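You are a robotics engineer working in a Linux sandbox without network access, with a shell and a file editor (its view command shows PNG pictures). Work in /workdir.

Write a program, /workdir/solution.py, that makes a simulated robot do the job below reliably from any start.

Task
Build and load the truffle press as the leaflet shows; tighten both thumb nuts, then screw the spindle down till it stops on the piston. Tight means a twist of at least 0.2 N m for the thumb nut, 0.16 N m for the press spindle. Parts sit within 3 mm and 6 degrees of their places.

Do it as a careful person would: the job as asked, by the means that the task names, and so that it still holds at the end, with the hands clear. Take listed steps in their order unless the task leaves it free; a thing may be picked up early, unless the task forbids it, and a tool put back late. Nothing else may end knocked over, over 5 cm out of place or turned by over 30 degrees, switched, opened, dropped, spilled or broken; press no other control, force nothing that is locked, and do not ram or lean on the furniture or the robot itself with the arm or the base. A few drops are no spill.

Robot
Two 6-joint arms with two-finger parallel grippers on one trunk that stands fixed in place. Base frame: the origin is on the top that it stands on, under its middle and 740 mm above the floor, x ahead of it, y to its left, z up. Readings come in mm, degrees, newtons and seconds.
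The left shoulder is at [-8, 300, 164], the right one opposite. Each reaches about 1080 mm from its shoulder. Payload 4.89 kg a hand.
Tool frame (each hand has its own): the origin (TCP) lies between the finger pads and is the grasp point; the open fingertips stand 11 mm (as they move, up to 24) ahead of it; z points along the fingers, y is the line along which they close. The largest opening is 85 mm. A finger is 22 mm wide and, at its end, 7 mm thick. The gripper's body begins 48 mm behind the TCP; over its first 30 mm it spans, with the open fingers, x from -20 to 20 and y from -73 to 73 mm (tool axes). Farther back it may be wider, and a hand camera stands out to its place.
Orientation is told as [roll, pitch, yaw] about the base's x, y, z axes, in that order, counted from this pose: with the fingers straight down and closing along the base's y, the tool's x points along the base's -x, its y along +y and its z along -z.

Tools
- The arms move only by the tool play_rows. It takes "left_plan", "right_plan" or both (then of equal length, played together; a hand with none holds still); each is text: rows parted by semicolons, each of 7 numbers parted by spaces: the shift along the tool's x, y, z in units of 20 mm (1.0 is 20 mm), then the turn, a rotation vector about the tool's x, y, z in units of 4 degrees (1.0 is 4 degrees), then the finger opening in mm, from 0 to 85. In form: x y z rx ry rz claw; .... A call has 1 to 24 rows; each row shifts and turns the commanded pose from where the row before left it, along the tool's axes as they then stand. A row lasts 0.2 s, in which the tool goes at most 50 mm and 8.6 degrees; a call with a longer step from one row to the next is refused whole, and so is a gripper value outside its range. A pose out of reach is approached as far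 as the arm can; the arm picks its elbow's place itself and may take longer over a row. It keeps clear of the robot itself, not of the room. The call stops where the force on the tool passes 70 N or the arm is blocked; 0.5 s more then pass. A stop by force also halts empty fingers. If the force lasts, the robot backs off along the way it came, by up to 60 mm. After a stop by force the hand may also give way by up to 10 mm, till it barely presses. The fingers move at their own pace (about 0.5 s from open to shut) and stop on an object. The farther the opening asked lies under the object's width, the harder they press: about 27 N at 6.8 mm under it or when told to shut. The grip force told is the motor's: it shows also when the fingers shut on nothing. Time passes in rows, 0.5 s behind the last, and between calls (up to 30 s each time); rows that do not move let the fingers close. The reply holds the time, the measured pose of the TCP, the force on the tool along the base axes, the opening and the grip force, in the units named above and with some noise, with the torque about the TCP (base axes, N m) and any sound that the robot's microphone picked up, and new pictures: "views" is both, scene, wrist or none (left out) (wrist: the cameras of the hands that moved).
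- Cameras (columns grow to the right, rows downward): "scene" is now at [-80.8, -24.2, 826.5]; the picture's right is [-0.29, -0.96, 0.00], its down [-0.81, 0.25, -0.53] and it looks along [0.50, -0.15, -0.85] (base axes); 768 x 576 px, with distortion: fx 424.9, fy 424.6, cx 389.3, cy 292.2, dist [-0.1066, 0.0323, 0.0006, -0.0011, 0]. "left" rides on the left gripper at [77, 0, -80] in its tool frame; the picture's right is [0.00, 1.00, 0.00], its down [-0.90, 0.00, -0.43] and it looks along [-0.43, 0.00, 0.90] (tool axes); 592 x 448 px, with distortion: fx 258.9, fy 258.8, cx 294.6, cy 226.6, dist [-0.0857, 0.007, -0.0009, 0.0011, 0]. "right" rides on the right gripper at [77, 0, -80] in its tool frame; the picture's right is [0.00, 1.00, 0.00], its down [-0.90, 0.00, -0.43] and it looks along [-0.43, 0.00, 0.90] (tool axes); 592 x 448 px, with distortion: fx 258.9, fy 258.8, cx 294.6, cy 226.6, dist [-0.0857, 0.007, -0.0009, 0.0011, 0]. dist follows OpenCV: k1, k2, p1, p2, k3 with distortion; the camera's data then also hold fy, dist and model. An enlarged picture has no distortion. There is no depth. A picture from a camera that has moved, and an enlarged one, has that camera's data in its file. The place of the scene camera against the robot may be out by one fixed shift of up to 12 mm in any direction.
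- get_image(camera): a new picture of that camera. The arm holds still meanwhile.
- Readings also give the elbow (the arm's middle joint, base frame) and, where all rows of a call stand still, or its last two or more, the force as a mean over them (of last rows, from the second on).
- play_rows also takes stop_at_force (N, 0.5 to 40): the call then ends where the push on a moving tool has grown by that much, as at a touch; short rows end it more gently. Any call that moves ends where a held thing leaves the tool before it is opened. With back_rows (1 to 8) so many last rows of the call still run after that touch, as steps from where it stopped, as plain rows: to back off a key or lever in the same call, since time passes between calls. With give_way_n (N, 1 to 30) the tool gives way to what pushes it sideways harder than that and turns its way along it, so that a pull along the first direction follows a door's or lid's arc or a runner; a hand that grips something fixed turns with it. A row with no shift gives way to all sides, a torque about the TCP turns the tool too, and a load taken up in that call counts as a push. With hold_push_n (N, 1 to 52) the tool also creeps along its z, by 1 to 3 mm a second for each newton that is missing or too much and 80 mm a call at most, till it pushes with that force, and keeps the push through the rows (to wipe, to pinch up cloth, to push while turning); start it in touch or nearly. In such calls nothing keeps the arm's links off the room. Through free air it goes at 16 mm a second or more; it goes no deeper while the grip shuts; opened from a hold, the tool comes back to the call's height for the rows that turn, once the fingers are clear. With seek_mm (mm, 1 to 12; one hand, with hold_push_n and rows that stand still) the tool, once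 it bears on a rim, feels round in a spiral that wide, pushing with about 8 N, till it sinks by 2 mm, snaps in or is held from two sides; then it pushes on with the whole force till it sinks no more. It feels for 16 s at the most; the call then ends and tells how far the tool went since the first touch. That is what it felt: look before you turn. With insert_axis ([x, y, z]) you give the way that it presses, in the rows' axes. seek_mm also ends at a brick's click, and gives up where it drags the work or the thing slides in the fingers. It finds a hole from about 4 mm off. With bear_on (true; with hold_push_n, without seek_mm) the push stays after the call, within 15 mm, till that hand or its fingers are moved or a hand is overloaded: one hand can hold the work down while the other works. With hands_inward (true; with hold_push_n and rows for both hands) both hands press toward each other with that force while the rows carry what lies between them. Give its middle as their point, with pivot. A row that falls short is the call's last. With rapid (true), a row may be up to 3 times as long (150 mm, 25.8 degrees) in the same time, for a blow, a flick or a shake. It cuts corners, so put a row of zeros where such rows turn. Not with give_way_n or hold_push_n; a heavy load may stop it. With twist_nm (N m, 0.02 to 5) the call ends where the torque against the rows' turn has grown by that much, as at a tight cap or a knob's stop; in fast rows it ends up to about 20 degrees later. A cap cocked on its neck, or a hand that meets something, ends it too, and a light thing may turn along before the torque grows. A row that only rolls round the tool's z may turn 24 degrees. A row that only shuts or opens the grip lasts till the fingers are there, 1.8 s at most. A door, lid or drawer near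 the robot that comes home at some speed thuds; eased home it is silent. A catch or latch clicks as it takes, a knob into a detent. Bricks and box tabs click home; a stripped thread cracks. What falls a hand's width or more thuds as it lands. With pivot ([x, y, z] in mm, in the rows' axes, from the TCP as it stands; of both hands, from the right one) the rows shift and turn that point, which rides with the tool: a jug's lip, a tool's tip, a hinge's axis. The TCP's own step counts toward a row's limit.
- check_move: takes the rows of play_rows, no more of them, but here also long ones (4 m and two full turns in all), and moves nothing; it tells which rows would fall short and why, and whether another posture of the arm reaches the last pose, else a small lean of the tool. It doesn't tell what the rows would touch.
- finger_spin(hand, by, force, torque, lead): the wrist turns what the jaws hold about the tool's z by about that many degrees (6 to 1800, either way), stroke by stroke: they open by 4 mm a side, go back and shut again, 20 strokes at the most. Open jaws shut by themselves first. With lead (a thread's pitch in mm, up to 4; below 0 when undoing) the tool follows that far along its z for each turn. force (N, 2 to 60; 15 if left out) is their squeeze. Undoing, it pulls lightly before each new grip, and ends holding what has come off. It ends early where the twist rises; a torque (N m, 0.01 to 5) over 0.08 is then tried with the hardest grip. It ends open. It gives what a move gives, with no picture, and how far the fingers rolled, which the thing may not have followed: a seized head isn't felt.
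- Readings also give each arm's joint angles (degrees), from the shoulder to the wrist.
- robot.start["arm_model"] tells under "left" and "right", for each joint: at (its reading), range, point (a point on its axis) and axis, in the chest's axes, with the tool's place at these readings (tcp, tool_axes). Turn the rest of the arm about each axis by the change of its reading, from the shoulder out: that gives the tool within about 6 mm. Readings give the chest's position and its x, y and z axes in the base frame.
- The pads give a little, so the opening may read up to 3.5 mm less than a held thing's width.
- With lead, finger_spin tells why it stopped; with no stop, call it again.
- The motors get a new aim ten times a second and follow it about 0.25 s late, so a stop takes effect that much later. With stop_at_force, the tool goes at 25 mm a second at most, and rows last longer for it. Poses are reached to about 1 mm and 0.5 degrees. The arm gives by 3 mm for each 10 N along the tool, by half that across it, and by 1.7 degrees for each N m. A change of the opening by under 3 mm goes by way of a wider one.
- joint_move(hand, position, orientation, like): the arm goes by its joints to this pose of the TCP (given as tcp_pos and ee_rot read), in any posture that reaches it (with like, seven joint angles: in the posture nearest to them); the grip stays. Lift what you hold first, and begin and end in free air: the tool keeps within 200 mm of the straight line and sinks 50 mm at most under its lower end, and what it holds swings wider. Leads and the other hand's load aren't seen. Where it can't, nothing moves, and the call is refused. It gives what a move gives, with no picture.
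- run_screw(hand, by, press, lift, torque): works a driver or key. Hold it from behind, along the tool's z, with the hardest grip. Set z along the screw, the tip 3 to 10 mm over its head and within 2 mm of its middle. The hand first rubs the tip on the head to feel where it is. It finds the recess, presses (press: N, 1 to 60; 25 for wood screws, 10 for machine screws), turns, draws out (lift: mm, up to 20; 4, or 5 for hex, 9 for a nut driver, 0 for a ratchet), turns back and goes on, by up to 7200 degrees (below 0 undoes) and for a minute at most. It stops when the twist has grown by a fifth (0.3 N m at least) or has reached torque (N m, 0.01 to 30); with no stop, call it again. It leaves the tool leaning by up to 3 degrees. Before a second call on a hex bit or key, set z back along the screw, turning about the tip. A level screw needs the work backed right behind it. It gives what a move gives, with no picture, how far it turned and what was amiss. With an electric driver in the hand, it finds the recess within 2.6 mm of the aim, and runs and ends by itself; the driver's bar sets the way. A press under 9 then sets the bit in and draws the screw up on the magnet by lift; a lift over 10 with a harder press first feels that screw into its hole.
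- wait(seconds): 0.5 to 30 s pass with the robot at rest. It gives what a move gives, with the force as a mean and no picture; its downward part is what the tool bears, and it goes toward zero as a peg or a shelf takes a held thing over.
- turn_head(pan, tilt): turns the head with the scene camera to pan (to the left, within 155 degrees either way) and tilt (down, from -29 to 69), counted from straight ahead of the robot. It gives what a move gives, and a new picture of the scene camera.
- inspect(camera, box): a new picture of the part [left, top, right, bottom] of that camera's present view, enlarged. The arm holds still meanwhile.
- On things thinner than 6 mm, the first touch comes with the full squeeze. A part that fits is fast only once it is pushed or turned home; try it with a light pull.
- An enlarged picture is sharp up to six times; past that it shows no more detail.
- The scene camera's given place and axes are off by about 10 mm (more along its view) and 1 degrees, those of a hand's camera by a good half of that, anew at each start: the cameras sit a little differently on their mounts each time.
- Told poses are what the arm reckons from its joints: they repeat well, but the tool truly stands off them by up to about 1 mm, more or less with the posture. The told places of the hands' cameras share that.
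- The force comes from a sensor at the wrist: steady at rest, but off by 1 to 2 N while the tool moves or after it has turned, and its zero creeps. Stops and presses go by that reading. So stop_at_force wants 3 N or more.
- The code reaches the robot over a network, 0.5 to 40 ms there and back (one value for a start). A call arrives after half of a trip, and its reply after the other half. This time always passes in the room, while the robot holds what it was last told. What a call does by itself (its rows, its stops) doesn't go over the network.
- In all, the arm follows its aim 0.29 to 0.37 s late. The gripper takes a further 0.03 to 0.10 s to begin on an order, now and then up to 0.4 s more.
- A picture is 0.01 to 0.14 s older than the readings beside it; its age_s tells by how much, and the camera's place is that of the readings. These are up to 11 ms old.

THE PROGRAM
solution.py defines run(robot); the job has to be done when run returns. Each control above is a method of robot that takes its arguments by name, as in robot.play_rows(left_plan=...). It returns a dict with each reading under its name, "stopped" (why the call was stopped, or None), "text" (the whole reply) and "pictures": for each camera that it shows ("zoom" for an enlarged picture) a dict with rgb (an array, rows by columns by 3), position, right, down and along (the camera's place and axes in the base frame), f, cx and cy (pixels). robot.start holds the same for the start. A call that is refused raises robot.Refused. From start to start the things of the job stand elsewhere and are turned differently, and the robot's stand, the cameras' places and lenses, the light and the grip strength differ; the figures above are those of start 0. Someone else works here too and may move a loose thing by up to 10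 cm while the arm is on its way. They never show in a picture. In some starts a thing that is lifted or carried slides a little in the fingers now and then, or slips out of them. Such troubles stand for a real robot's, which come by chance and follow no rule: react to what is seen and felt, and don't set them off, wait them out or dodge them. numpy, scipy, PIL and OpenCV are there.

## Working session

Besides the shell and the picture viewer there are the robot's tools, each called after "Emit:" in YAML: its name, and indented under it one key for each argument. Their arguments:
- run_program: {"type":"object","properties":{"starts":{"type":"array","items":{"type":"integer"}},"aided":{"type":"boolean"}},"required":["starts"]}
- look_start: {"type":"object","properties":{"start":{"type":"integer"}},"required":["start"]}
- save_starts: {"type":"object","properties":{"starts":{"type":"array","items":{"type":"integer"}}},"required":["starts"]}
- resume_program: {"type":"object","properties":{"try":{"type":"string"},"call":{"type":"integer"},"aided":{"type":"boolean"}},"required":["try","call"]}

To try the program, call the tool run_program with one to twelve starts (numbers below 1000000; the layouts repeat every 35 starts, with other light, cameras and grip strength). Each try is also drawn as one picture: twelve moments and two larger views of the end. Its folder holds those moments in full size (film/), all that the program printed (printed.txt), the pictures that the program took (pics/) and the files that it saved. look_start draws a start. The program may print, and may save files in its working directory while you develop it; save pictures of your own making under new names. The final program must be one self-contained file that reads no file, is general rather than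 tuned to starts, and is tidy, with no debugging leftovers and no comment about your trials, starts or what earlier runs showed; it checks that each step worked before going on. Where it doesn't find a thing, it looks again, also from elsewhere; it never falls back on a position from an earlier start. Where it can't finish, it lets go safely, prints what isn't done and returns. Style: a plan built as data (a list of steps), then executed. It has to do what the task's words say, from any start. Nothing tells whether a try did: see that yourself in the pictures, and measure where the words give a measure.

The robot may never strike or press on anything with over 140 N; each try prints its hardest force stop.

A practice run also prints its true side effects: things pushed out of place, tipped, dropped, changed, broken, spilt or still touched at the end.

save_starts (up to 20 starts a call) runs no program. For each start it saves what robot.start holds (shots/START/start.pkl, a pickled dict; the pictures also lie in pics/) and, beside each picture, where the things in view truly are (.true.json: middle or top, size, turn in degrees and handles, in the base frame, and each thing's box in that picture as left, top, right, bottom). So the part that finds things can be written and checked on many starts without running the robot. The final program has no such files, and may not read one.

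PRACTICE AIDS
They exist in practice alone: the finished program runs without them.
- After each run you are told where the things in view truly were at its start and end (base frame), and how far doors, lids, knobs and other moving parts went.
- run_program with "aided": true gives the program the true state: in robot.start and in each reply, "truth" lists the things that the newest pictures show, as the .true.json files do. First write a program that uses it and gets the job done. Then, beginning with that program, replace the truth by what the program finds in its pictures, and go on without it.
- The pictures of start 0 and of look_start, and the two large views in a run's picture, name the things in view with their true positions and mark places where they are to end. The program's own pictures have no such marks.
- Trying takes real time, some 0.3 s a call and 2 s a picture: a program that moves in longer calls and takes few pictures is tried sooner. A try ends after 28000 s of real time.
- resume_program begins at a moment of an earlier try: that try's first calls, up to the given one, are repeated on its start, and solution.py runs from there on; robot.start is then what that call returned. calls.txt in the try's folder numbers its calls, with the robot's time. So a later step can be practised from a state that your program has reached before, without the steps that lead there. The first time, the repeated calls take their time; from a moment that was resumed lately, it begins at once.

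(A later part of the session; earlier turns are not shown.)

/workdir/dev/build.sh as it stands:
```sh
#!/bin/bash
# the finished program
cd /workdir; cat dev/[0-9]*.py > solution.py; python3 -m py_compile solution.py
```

Emit:
run_program:
  starts: [68,69,60,45,37,66]
  aided: true

```text
start 68: the program ran to its end; ended at 2261 s after 1131 calls; force stops 0; side effects: pp dish was dropped, not set down; pp nut0 was dropped, not set down; pp seat was dropped, not set down; pp barrel was dropped, not set down; picture: runs/041_start68/film.png
truly, at the start (base frame, mm): press frame middle [417.0, -213.0, 95.0], turned 103.0 degrees; catch cup middle [352.0, -63.0, 13.0], turned 39.0 degrees; die holder middle [133.0, -96.0, 9.0], turned -160.0 degrees; brass die middle [279.0, -167.0, 8.0], turned -136.0 degrees; press barrel middle [344.0, -415.0, 40.0], turned 74.0 degrees; chilled paste roll middle [551.0, -23.0, 32.0], turned -63.0 degrees; press piston middle [534.0, -226.0, 12.0], turned -82.0 degrees; press crossbar middle [471.0, -508.0, 7.0], turned -178.0 degrees; thumb nut middle [440.0, -345.0, 8.0], turned 119.0 degrees; thumb nut middle [187.0, -496.0, 8.0], turned 177.0 degrees; press spindle middle [541.0, -334.0, 16.0], turned 5.0 degrees; fountain auger middle [450.0, 35.0, 88.0], turned -90.0 degrees; auger holder middle [450.0, 35.0, 30.0], turned -90.0 degrees; small white board middle [527.0, -69.0, 2.0], turned -89.0 degrees; spindle holder middle [460.0, -425.0, 20.0], turned -90.0 degrees; fountain tower middle [428.0, 135.0, 70.0], turned -90.0 degrees
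truly, at the end (base frame, mm): press frame middle [417.0, -213.0, 95.0], turned 103.0 degrees; catch cup middle [390.0, -50.0, 13.0], turned -76.0 degrees; die holder middle [221.0, -39.0, 9.0], turned 66.0 degrees; brass die middle [279.0, -167.0, 8.0], turned -136.0 degrees; press barrel middle [360.0, -381.0, 40.0], turned -109.0 degrees; chilled paste roll middle [551.0, -23.0, 32.0], turned -63.0 degrees; press piston middle [529.0, -190.0, 12.0], turned -133.0 degrees; press crossbar middle [265.0, -103.0, 15.0], turned -151.0 degrees; thumb nut middle [493.0, -386.0, 14.0], turned 38.0 degrees; thumb nut middle [360.0, -481.0, 8.0], turned -152.0 degrees; press spindle middle [541.0, -334.0, 16.0], turned 5.0 degrees; fountain base middle [353.0, 270.0, 41.0], turned -90.0 degrees; fountain tower middle [428.0, 135.0, 70.0], turned -90.0 degrees; spindle holder middle [460.0, -424.0, 20.0], turned -90.0 degrees; leaflet middle [689.0, 270.0, 133.0], turned -90.0 degrees; small fountain tier middle [265.0, 150.0, 13.0], turned -90.0 degrees
[161] Trouble: the hand can't get at the crossbar
[211] Trouble: the hand can't get at the crossbar
[263] Trouble: the hand can't get at the crossbar
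[313] Trouble: the hand can't get at the crossbar
[365] Trouble: the hand can't get at the crossbar
[365] FAILED crossbar on the posts the hand can't get at the crossbar
[644] Trouble: the hand can't get at the crossbar
[681] Trouble: the hand can't get at the crossbar
[731] Trouble: the crossbar is not to be seen
[781] Trouble: the crossbar is not to be seen
[833] Trouble: the crossbar is not to be seen
[885] Trouble: the crossbar is not to be seen
[885] FAILED crossbar on the posts the crossbar is not to be seen
cpu 901 steps 9

start 69: the program ran to its end; ended at 2704 s after 1228 calls; force stops 0; side effects: pp head was dropped, not set down; pp dish was dropped, not set down; pp seat was dropped, not set down; picture: runs/041_start69/film.png
truly, at the start (base frame, mm): press frame middle [486.0, -265.0, 95.0], turned -4.0 degrees; catch cup middle [230.0, -401.0, 13.0], turned 85.0 degrees; die holder middle [382.0, -147.0, 9.0], turned -175.0 degrees; brass die middle [132.0, -162.0, 8.0], turned -50.0 degrees; press barrel middle [531.0, -440.0, 40.0], turned 171.0 degrees; chilled paste roll middle [210.0, -189.0, 29.0], turned -98.0 degrees; press piston middle [338.0, -62.0, 12.0], turned 7.0 degrees; press crossbar middle [383.0, -525.0, 7.0], turned 134.0 degrees; thumb nut middle [502.0, -360.0, 8.0], turned -137.0 degrees; thumb nut middle [306.0, -238.0, 8.0], turned 7.0 degrees; press spindle middle [332.0, -342.0, 16.0], turned -2.0 degrees; fountain auger middle [450.0, 35.0, 88.0], turned -90.0 degrees; auger holder middle [450.0, 35.0, 30.0], turned -90.0 degrees; small white board middle [523.0, -70.0, 2.0], turned -90.0 degrees; fountain tower middle [428.0, 135.0, 70.0], turned -90.0 degrees; medium fountain tier middle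 [325.0, 45.0, 15.0], turned -90.0 degrees
truly, at the end (base frame, mm): press frame middle [486.0, -265.0, 95.0], turned -4.0 degrees; catch cup middle [211.0, 70.0, 13.0], turned -130.0 degrees; die holder middle [380.0, -141.0, 9.0], turned -178.0 degrees; brass die middle [132.0, -162.0, 8.0], turned -50.0 degrees; press barrel middle [540.0, -471.0, 40.0], turned 173.0 degrees; chilled paste roll middle [210.0, -189.0, 29.0], turned -98.0 degrees; press piston middle [377.0, -145.0, 16.0], turned 130.0 degrees; press crossbar middle [250.0, -70.0, 7.0], turned 100.0 degrees; thumb nut middle [502.0, -360.0, 8.0], turned -137.0 degrees; thumb nut middle [306.0, -238.0, 8.0], turned 7.0 degrees; press spindle middle [385.0, -433.0, 16.0], turned 178.0 degrees; fountain base middle [353.0, 270.0, 41.0], turned -90.0 degrees; fountain auger middle [450.0, 35.0, 88.0], turned -90.0 degrees; fountain tower middle [428.0, 135.0, 70.0], turned -90.0 degrees; leaflet middle [689.0, 270.0, 133.0], turned -90.0 degrees; medium fountain tier middle [328.0, 68.0, 15.0], turned -87.0 degrees
[316] Trouble: the piston is not to be seen
[366] Trouble: the piston is not to be seen
[423] Trouble: the piston is not where it should be
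[476] Trouble: the piston is not to be seen
[526] Trouble: the piston is not to be seen
[526] FAILED piston on the roll the piston is not to be seen
[1157] Trouble: the crossbar can't be gripped as it must be
cpu 1536 steps 8

start 60: the program ran to its end; ended at 2260 s after 1103 calls; force stops 0; side effects: fo tower tipped; pp piston on the floor; fo tower was pushed out of place; pp seat was dropped, not set down; pp dish was dropped, not set down; pp head was dropped, not set down; picture: runs/041_start60/film.png
truly, at the start (base frame, mm): press frame middle [390.0, -455.0, 95.0], turned -90.0 degrees; catch cup middle [171.0, -539.0, 13.0], turned -157.0 degrees; die holder middle [218.0, -427.0, 9.0], turned 172.0 degrees; brass die middle [297.0, -592.0, 8.0], turned -86.0 degrees; press barrel middle [424.0, -304.0, 40.0], turned -41.0 degrees; chilled paste roll middle [276.0, -308.0, 29.0], turned -60.0 degrees; press piston middle [215.0, -633.0, 12.0], turned 166.0 degrees; press crossbar middle [520.0, -474.0, 7.0], turned 151.0 degrees; thumb nut middle [200.0, -348.0, 8.0], turned 71.0 degrees; thumb nut middle [353.0, -662.0, 8.0], turned -148.0 degrees; press spindle middle [460.0, -723.0, 16.0], turned -118.0 degrees; fountain auger middle [450.0, -165.0, 88.0], turned -90.0 degrees; fountain tower middle [428.0, -65.0, 70.0], turned -90.0 degrees; auger holder middle [450.0, -165.0, 30.0], turned -90.0 degrees; fountain base middle [353.0, 70.0, 41.0], turned -90.0 degrees; leaflet middle [689.0, 70.0, 133.0], turned -90.0 degrees
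truly, at the end (base frame, mm): press frame middle [389.0, -455.0, 95.0], turned -89.0 degrees; catch cup middle [230.0, -671.0, 13.0], turned 14.0 degrees; die holder middle [394.0, -282.0, 9.0], turned -79.0 degrees; brass die middle [297.0, -592.0, 8.0], turned -86.0 degrees; press barrel middle [170.0, -140.0, 40.0], turned 101.0 degrees; chilled paste roll middle [220.0, -248.0, 19.0], turned 105.0 degrees; press piston middle [-274.0, -410.0, -728.0], turned 4.0 degrees; press crossbar middle [521.0, -490.0, 7.0], turned -140.0 degrees; thumb nut middle [510.0, -28.0, 8.0], turned 65.0 degrees; thumb nut middle [394.0, -762.0, 8.0], turned 149.0 degrees; press spindle middle [460.0, -723.0, 16.0], turned -118.0 degrees; small fountain tier middle [263.0, -54.0, 13.0], turned -90.0 degrees; medium fountain tier middle [325.0, -155.0, 15.0], turned -90.0 degrees; fountain auger middle [450.0, -165.0, 88.0], turned -90.0 degrees; fountain tower middle [352.0, -32.0, 30.0], turned -103.0 degrees
[334] Trouble: the piston is not to be seen
[384] Trouble: the piston is not to be seen
[434] Trouble: the piston is not to be seen
[484] Trouble: the piston is not to be seen
[534] Trouble: the piston is not to be seen
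[534] FAILED piston on the roll the piston is not to be seen
[809] Trouble: something is under the nut
[1000] Trouble: the barrel can't be gripped as it must be
cpu 877 steps 10

start 45: the program ran to its end; ended at 3151 s after 1581 calls; force stops 0; side effects: fo tower tipped; pp barrel on the floor; fo tower was pushed out of place; pp seat was dropped, not set down; pp dish was dropped, not set down; pp head was dropped, not set down; picture: runs/041_start45/film.png
truly, at the start (base frame, mm): press frame middle [496.0, -496.0, 95.0], turned -176.0 degrees; catch cup middle [331.0, -476.0, 13.0], turned -23.0 degrees; die holder middle [316.0, -265.0, 9.0], turned 179.0 degrees; brass die middle [422.0, -355.0, 8.0], turned -55.0 degrees; press barrel middle [322.0, -353.0, 40.0], turned -98.0 degrees; chilled paste roll middle [527.0, -291.0, 33.0], turned -92.0 degrees; press piston middle [178.0, -651.0, 12.0], turned 55.0 degrees; press crossbar middle [347.0, -657.0, 7.0], turned -31.0 degrees; thumb nut middle [216.0, -423.0, 8.0], turned -79.0 degrees; thumb nut middle [231.0, -474.0, 8.0], turned -106.0 degrees; press spindle middle [503.0, -638.0, 23.0], turned -124.0 degrees; fountain auger middle [450.0, -165.0, 88.0], turned -90.0 degrees; fountain tower middle [428.0, -65.0, 70.0], turned -90.0 degrees; auger holder middle [450.0, -165.0, 30.0], turned -90.0 degrees; fountain base middle [353.0, 70.0, 41.0], turned -90.0 degrees; leaflet middle [689.0, 70.0, 133.0], turned -90.0 degrees
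truly, at the end (base frame, mm): press frame middle [496.0, -496.0, 95.0], turned -176.0 degrees; catch cup middle [349.0, -500.0, 13.0], turned -2.0 degrees; die holder middle [350.0, -330.0, 11.0], turned -39.0 degrees; brass die middle [422.0, -355.0, 8.0], turned -55.0 degrees; press barrel middle [-1064.0, -222.0, -715.0], turned -79.0 degrees; chilled paste roll middle [500.0, -70.0, 29.0], turned 140.0 degrees; thumb nut middle [289.0, -378.0, 8.0], turned 13.0 degrees; thumb nut middle [419.0, -242.0, 8.0], turned 33.0 degrees; fountain auger middle [450.0, -165.0, 88.0], turned -90.0 degrees; leaflet middle [689.0, 70.0, 133.0], turned -90.0 degrees; auger holder middle [450.0, -165.0, 30.0], turned -90.0 degrees; fountain tower middle [327.0, -58.0, 42.0], turned -93.0 degrees; fountain base middle [353.0, 70.0, 41.0], turned -90.0 degrees; medium fountain tier middle [325.0, -155.0, 15.0], turned -90.0 degrees
[599] Trouble: the barrel is not to be seen
[651] Trouble: the barrel is not to be seen
[701] Trouble: the barrel is not to be seen
[753] Trouble: the barrel is not to be seen
[805] Trouble: the barrel is not to be seen
[805] FAILED barrel on the die the barrel is not to be seen
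[1133] Trouble: the roll can't be gripped as it must be
[1445] Trouble: the roll can't be gripped as it must be
cpu 1228 steps 11

start 37: the program ran to its end; ended at 2664 s after 1409 calls; force stops 0; side effects: pp seat was dropped, not set down; pp head was dropped, not set down; pp barrel was dropped, not set down; pp paste was dropped, not set down; pp nut0 was dropped, not set down; picture: runs/041_start37/film.png
truly, at the start (base frame, mm): press frame middle [399.0, -246.0, 95.0], turned 77.0 degrees; catch cup middle [226.0, -293.0, 13.0], turned -63.0 degrees; die holder middle [394.0, -106.0, 9.0], turned 1.0 degrees; brass die middle [277.0, -59.0, 8.0], turned -133.0 degrees; press barrel middle [528.0, -173.0, 40.0], turned -88.0 degrees; chilled paste roll middle [553.0, -30.0, 32.0], turned 50.0 degrees; press piston middle [549.0, -326.0, 12.0], turned -72.0 degrees; press crossbar middle [322.0, -416.0, 7.0], turned 109.0 degrees; thumb nut middle [408.0, -493.0, 8.0], turned 45.0 degrees; thumb nut middle [205.0, -468.0, 8.0], turned 77.0 degrees; press spindle middle [548.0, -488.0, 16.0], turned -86.0 degrees; gift box lid middle [430.0, -735.0, 30.0], turned -90.0 degrees; fountain auger middle [450.0, 35.0, 88.0], turned -90.0 degrees; small white board middle [522.0, -72.0, 2.0], turned -98.0 degrees; auger holder middle [450.0, 35.0, 30.0], turned -90.0 degrees; fountain tower middle [428.0, 135.0, 70.0], turned -90.0 degrees
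truly, at the end (base frame, mm): press frame middle [399.0, -246.0, 95.0], turned 77.0 degrees; catch cup middle [220.0, 50.0, 13.0], turned -155.0 degrees; die holder middle [387.0, -67.0, 9.0], turned 82.0 degrees; brass die middle [277.0, -59.0, 8.0], turned -133.0 degrees; press barrel middle [360.0, -380.0, 40.0], turned 130.0 degrees; chilled paste roll middle [531.0, -192.0, 29.0], turned -31.0 degrees; press piston middle [521.0, -291.0, 12.0], turned 163.0 degrees; press crossbar middle [250.0, -180.0, 7.0], turned 120.0 degrees; thumb nut middle [373.0, -441.0, 8.0], turned 75.0 degrees; thumb nut middle [529.0, -389.0, 8.0], turned 77.0 degrees; press spindle middle [548.0, -488.0, 16.0], turned -86.0 degrees; fountain base middle [353.0, 270.0, 41.0], turned -90.0 degrees; leaflet middle [703.0, -257.0, 133.0], turned -90.0 degrees; fountain tower middle [428.0, 135.0, 70.0], turned -90.0 degrees; fountain auger middle [450.0, 33.0, 88.0], turned -97.0 degrees; leaflet middle [689.0, 270.0, 133.0], turned -90.0 degrees
[213] Trouble: the barrel can't be gripped as it must be
[326] Trouble: the barrel can't be gripped as it must be
[481] Trouble: the barrel can't be gripped as it must be
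[1289] Trouble: the roll can't be gripped as it must be
cpu 820 steps 12

start 66: the program ran to its end; ended at 2238 s after 1119 calls; force stops 0; side effects: pp barrel was dropped, not set down; pp nut0 was dropped, not set down; pp dish was dropped, not set down; pp head was dropped, not set down; picture: runs/041_start66/film.png
truly, at the start (base frame, mm): press frame middle [433.0, -270.0, 95.0], turned 53.0 degrees; catch cup middle [323.0, -477.0, 13.0], turned 173.0 degrees; die holder middle [137.0, -205.0, 9.0], turned -94.0 degrees; brass die middle [213.0, -428.0, 8.0], turned -16.0 degrees; press barrel middle [421.0, -135.0, 40.0], turned 92.0 degrees; chilled paste roll middle [532.0, -149.0, 33.0], turned -107.0 degrees; press piston middle [386.0, -574.0, 12.0], turned 117.0 degrees; press crossbar middle [251.0, -579.0, 7.0], turned -165.0 degrees; thumb nut middle [481.0, -426.0, 8.0], turned 110.0 degrees; thumb nut middle [408.0, -419.0, 8.0], turned 114.0 degrees; press spindle middle [212.0, -341.0, 16.0], turned 157.0 degrees; fountain auger middle [450.0, -65.0, 88.0], turned -90.0 degrees; fountain tower middle [428.0, 35.0, 70.0], turned -90.0 degrees; auger holder middle [450.0, -65.0, 30.0], turned -90.0 degrees; medium fountain tier middle [325.0, -55.0, 15.0], turned -90.0 degrees; small white board middle [513.0, -175.0, 2.0], turned -101.0 degrees
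truly, at the end (base frame, mm): press frame middle [433.0, -270.0, 95.0], turned 53.0 degrees; catch cup middle [359.0, -480.0, 13.0], turned -108.0 degrees; die holder middle [179.0, -131.0, 9.0], turned -159.0 degrees; brass die middle [213.0, -428.0, 8.0], turned -16.0 degrees; press barrel middle [665.0, -55.0, 25.0], turned 96.0 degrees; chilled paste roll middle [532.0, -149.0, 33.0], turned -107.0 degrees; press piston middle [359.0, -569.0, 12.0], turned 120.0 degrees; press crossbar middle [289.0, -211.0, 7.0], turned -80.0 degrees; thumb nut middle [515.0, -513.0, 8.0], turned -61.0 degrees; thumb nut middle [479.0, -420.0, 8.0], turned 174.0 degrees; press spindle middle [212.0, -341.0, 16.0], turned 157.0 degrees; fountain base middle [353.0, 170.0, 41.0], turned -90.0 degrees; gift box lid middle [430.0, -835.0, 30.0], turned -90.0 degrees
[47] Trouble: the fingers missed the crossbar
[233] Trouble: the barrel is not to be seen
[285] Trouble: the barrel is not to be seen
[335] Trouble: the barrel is not to be seen
[387] Trouble: the barrel is not to be seen
[439] Trouble: the barrel is not to be seen
[439] FAILED barrel on the die the barrel is not to be seen
[862] Trouble: the barrel is not to be seen
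[916] Trouble: the barrel is not to be seen
[966] Trouble: the barrel is not to be seen
[1018] Trouble: the barrel is not to be seen
[1068] Trouble: the barrel is not to be seen
[1118] Trouble: the barrel is not to be seen
[1118] FAILED barrel on the die the barrel is not to be seen
cpu 760 steps 9
```

```bash
cd /workdir; ls dev; wc -l dev/[0-9]*.py; for f in dev/[0-9]*.py; do cmp $f dev/old/c10b/$(basename $f); done
```

```text
00_head.py
10_shapes.py
20_vision.py
22_survey.py
24_bench.py
25_reach.py
26_plan.py
30_arm.py
40_job.py
90_run.py
build.sh
core.py
data.py
dbg.py
drops.sh
e20.py
e21.py
e22.py
e23.py
e30.py
e31.py
ed.py
fl.py
hooks.py
l.sh
mont.py
old
p.sh
sky.py
x.sh
   96 dev/00_head.py
  196 dev/10_shapes.py
  247 dev/20_vision.py
  183 dev/22_survey.py
  188 dev/24_bench.py
   72 dev/25_reach.py
  378 dev/26_plan.py
  109 dev/30_arm.py
  445 dev/40_job.py
   37 dev/90_run.py
 1951 total
```

```bash
cd /workdir; for s in 60 45 68; do echo == $s; grep -E "DROPPED|TRUTH|Trouble|FAILED|LYING|PUSH|RECOVERED" runs/041_start$s/log.txt | cut -c1-220 | head -50; done
```

```text
== 60
   DROPPED crossbar 6 [ 520.99 -473.45  232.3 ]
   TRUTH press crossbar [506.0, -489.0, 7.0] 152.0 0
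== [48] t=95.9 Trouble: test drop of crossbar
   RECOVERED crossbar
   TRUTH press crossbar [519.0, -490.0, 7.0] -39.0 0
   DROPPED barrel 7 [ 424.78 -303.5   285.35]
   TRUTH press barrel [463.0, -403.0, 25.0] -180.0 90
== [115] t=208.1 Trouble: test drop of barrel
   LYING barrel [ 463. -403.   25.] 90 err [ 0.12 -0.14  0.34] true tilt 90 yaw -180.0
   RECOVERED barrel
   TRUTH press barrel [170.0, -140.0, 40.0] 68.0 0
   DROPPED holder 20 [ 307.84 -386.23  219.12]
   TRUTH die holder [247.0, -305.0, 9.0] -4.0 0
== [199] t=384.1 Trouble: test drop of holder
   RECOVERED holder
   TRUTH die holder [390.0, -280.0, 9.0] -79.0 0
   DROPPED piston 13 [ 316.22 -569.71  244.44]
   TRUTH press piston [-274.0, -410.0, -728.0] 4.0 0
== [282] t=533.4 Trouble: test drop of piston
== [334] t=630.9 Trouble: the piston is not to be seen
== [384] t=731.0 Trouble: the piston is not to be seen
== [434] t=833.0 Trouble: the piston is not to be seen
== [484] t=935.0 Trouble: the piston is not to be seen
== [534] t=1035.8 Trouble: the piston is not to be seen
== [534] t=1035.8 FAILED piston on the roll the piston is not to be seen
   TRUTH press piston [-274.0, -410.0, -728.0] 4.0 0
   DROPPED cup 9 [ 247.59 -571.03  239.39]
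   TRUTH catch cup [243.0, -574.0, 13.0] -146.0 0
== [549] t=1088.5 Trouble: test drop of cup
   RECOVERED cup
   TRUTH catch cup [230.0, -671.0, 13.0] 14.0 0
   DROPPED crossbar 9 [ 481.84 -481.75  232.3 ]
   TRUTH press crossbar [506.0, -486.0, 7.0] -49.0 0
== [647] t=1286.0 Trouble: test drop of crossbar
   RECOVERED crossbar
   TRUTH press crossbar [521.0, -490.0, 7.0] -140.0 0
   DROPPED nut 7 [ 354.   -661.63  233.99]
   TRUTH thumb nut [197.0, -349.0, 8.0] 84.0 0
   TRUTH thumb nut [394.0, -762.0, 8.0] 149.0 180
== [728] t=1452.8 Trouble: test drop of nut
== [809] t=1634.0 Trouble: something is under the nut
   LYING piston [362. -31.  18.] 90 err [636.34 378.91 746.03] true tilt 0 yaw 4.0
   LYING nut [228.  54.  24.] 6 err [ 7.14  4.94 15.66] true tilt 0 yaw 95.0
   RECOVERED nut
   TRUTH thumb nut [510.0, -28.0, 8.0] 65.0 0
   DROPPED barrel 14 [ 348.87 -285.44  285.35]
   TRUTH press barrel [320.0, -322.0, 25.0] -54.0 90
== [897] t=1803.6 Trouble: test drop of barrel
   LYING barrel [ 320. -322.   24.] 90 err [-0.47  0.25 -0.5 ] true tilt 90 yaw -54.0
   LYING piston [363. -32.  19.] 92 err [636.83 378.42 747.01] true tilt 0 yaw 4.0
== 45
   DROPPED crossbar 17 [ 408.87 -612.17  232.3 ]
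   TRUTH press crossbar [403.0, -617.0, 7.0] 41.0 0
== [51] t=100.8 Trouble: test drop of crossbar
   RECOVERED crossbar
   TRUTH press crossbar [340.0, -620.0, 7.0] 117.0 0
   DROPPED barrel 8 [ 354.28 -371.03  285.35]
   TRUTH press barrel [323.0, -353.0, 40.0] -105.0 0
== [117] t=209.2 Trouble: test drop of barrel
   RECOVERED barrel
   TRUTH press barrel [199.0, -150.0, 40.0] -104.0 0
   DROPPED holder 12 [ 446.53 -387.32  229.18]
   TRUTH die holder [424.0, -364.0, 20.0] -175.0 22
== [181] t=313.3 Trouble: test drop of holder
   LYING holder [ 424. -364.   20.] 12 err [ 0.07 -0.38  0.03] true tilt 22 yaw -175.0
   RECOVERED holder
   TRUTH die holder [350.0, -330.0, 11.0] -39.0 2
   DROPPED piston 10 [ 257.27 -655.25  244.44]
   TRUTH press piston [232.0, -657.0, 12.0] 49.0 0
== [264] t=490.2 Trouble: test drop of piston
   RECOVERED piston
   TRUTH press piston [250.0, -659.0, 12.0] -31.0 0
   DROPPED cup 8 [ 362.23 -484.73  237.36]
   TRUTH catch cup [335.0, -477.0, 13.0] -22.0 0
== [330] t=595.8 Trouble: test drop of cup
   RECOVERED cup
   TRUTH catch cup [349.0, -500.0, 13.0] -2.0 0
   DROPPED crossbar 14 [ 376.49 -603.31  232.3 ]
   TRUTH press crossbar [374.0, -606.0, 7.0] 170.0 0
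== [396] t=702.7 Trouble: test drop of crossbar
   RECOVERED crossbar
   TRUTH press crossbar [351.0, -630.0, 7.0] 59.0 0
   DROPPED nut 6 [ 282.56 -434.23  123.09]
   TRUTH thumb nut [289.0, -378.0, 8.0] 13.0 180
   TRUTH thumb nut [231.0, -474.0, 8.0] -106.0 0
== [463] t=815.9 Trouble: test drop of nut
   RECOVERED nut
   TRUTH thumb nut [289.0, -378.0, 8.0] 13.0 180
   TRUTH thumb nut [419.0, -242.0, 8.0] 33.0 0
   DROPPED barrel 8 [ 231.85 -156.58  285.35]
   TRUTH press barrel [-1064.0, -222.0, -715.0] -79.0 90
== [547] t=956.1 Trouble: test drop of barrel
== [599] t=1047.9 Trouble: the barrel is not to be seen
== [651] t=1150.4 Trouble: the barrel is not to be seen
== [701] t=1249.7 Trouble: the barrel is not to be seen
== [753] t=1353.7 Trouble: the barrel is not to be seen
== [805] t=1457.0 Trouble: the barrel is not to be seen
== [805] t=1457.0 FAILED barrel on the die the barrel is not to be seen
   TRUTH press barrel [-1064.0, -222.0, -715.0] -79.0 90
   DROPPED roll 7 [ 525.73 -291.07  276.16]
   TRUTH chilled paste roll [509.0, -112.0, 19.0] 116.0 90
== 68
   DROPPED crossbar 8 [ 475.33 -505.93  242.32]
   TRUTH press crossbar [467.0, -464.0, 11.0] -165.0 164
== [51] t=101.1 Trouble: test drop of crossbar
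   LYING roll [552. -21.  30.] 7 err [ 0.56  2.5  -1.65] true tilt 12 yaw -63.0
   LYING roll [552. -21.  31.] 7 err [ 0.79  2.14 -1.23] true tilt 12 yaw -63.0
   LYING crossbar [ 264. -105.   15.] 89 err [ 1.06 -0.14  0.18] true tilt 90 yaw -151.0
   PUSH? crossbar [ 264. -105.   15.] 89
   PUSHED False
== [161] t=327.9 Trouble: the hand can't get at the crossbar
   LYING roll [551. -21.  31.] 7 err [ 0.49  2.25 -1.3 ] true tilt 12 yaw -63.0
   LYING crossbar [ 264. -105.   16.] 90 err [0.89 0.01 0.85] true tilt 90 yaw -151.0
   PUSH? crossbar [ 264. -105.   16.] 90
   PUSHED False
== [211] t=416.4 Trouble: the hand can't get at the crossbar
   LYING roll [551. -20.  31.] 7 err [ 0.1   2.54 -1.34] true tilt 12 yaw -63.0
   LYING crossbar [ 264. -105.   16.] 90 err [0.51 0.08 1.07] true tilt 90 yaw -151.0
   PUSH? crossbar [ 264. -105.   16.] 90
   PUSHED False
== [263] t=517.2 Trouble: the hand can't get at the crossbar
   LYING roll [551. -21.  31.] 7 err [ 0.01  2.4  -1.15] true tilt 12 yaw -63.0
   LYING crossbar [ 264. -105.   16.] 89 err [ 0.85 -0.12  1.39] true tilt 90 yaw -151.0
   PUSH? crossbar [ 264. -105.   16.] 89
   PUSHED False
== [313] t=614.8 Trouble: the hand can't get at the crossbar
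   LYING roll [551. -21.  31.] 7 err [ 0.29  2.2  -1.13] true tilt 12 yaw -63.0
   LYING crossbar [ 264. -105.   17.] 89 err [ 0.76 -0.32  1.59] true tilt 90 yaw -151.0
   PUSH? crossbar [ 264. -105.   17.] 89
   PUSHED False
== [365] t=712.0 Trouble: the hand can't get at the crossbar
== [365] t=712.0 FAILED crossbar on the posts the hand can't get at the crossbar
   TRUTH press crossbar [263.0, -105.0, 15.0] -151.0 90
   DROPPED barrel 13 [ 392.3  -338.84  285.35]
   TRUTH press barrel [388.0, -349.0, 40.0] 121.0 0
== [379] t=757.1 Trouble: test drop of barrel
   LYING roll [552. -21.  30.] 7 err [ 0.91  2.23 -1.72] true tilt 12 yaw -63.0
   LYING crossbar [ 264. -105.   14.] 89 err [ 0.81 -0.42 -0.58] true tilt 90 yaw -151.0
   RECOVERED barrel
   TRUTH press barrel [360.0, -380.0, 40.0] 151.0 0
   DROPPED holder 14 [192.12 -98.27 229.18]
   TRUTH die holder [201.0, -92.0, 22.0] 147.0 12
== [443] t=868.5 Trouble: test drop of holder
   LYING roll [551. -21.  31.] 7 err [ 0.4   2.3  -1.11] true tilt 12 yaw -63.0
   LYING holder [201. -92.  20.] 10 err [-0.33 -0.07 -1.67] true tilt 12 yaw 147.0
   RECOVERED holder
   TRUTH die holder [221.0, -39.0, 9.0] 66.0 0
   DROPPED piston 6 [ 533.58 -225.58  244.44]
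   TRUTH press piston [553.0, -238.0, 12.0] -93.0 0
== [525] t=1039.8 Trouble: test drop of piston
   LYING roll [552. -21.  31.] 7 err [ 0.66  2.25 -1.26] true tilt 12 yaw -63.0
   LYING crossbar [ 265. -103.   15.] 89 err [ 0.33 -0.23  0.1 ] true tilt 90 yaw -151.0
```

```bash
cd /workdir; dev/build.sh; cmp solution.py dev/old/solution_040.py && echo same
```

```text
same
```

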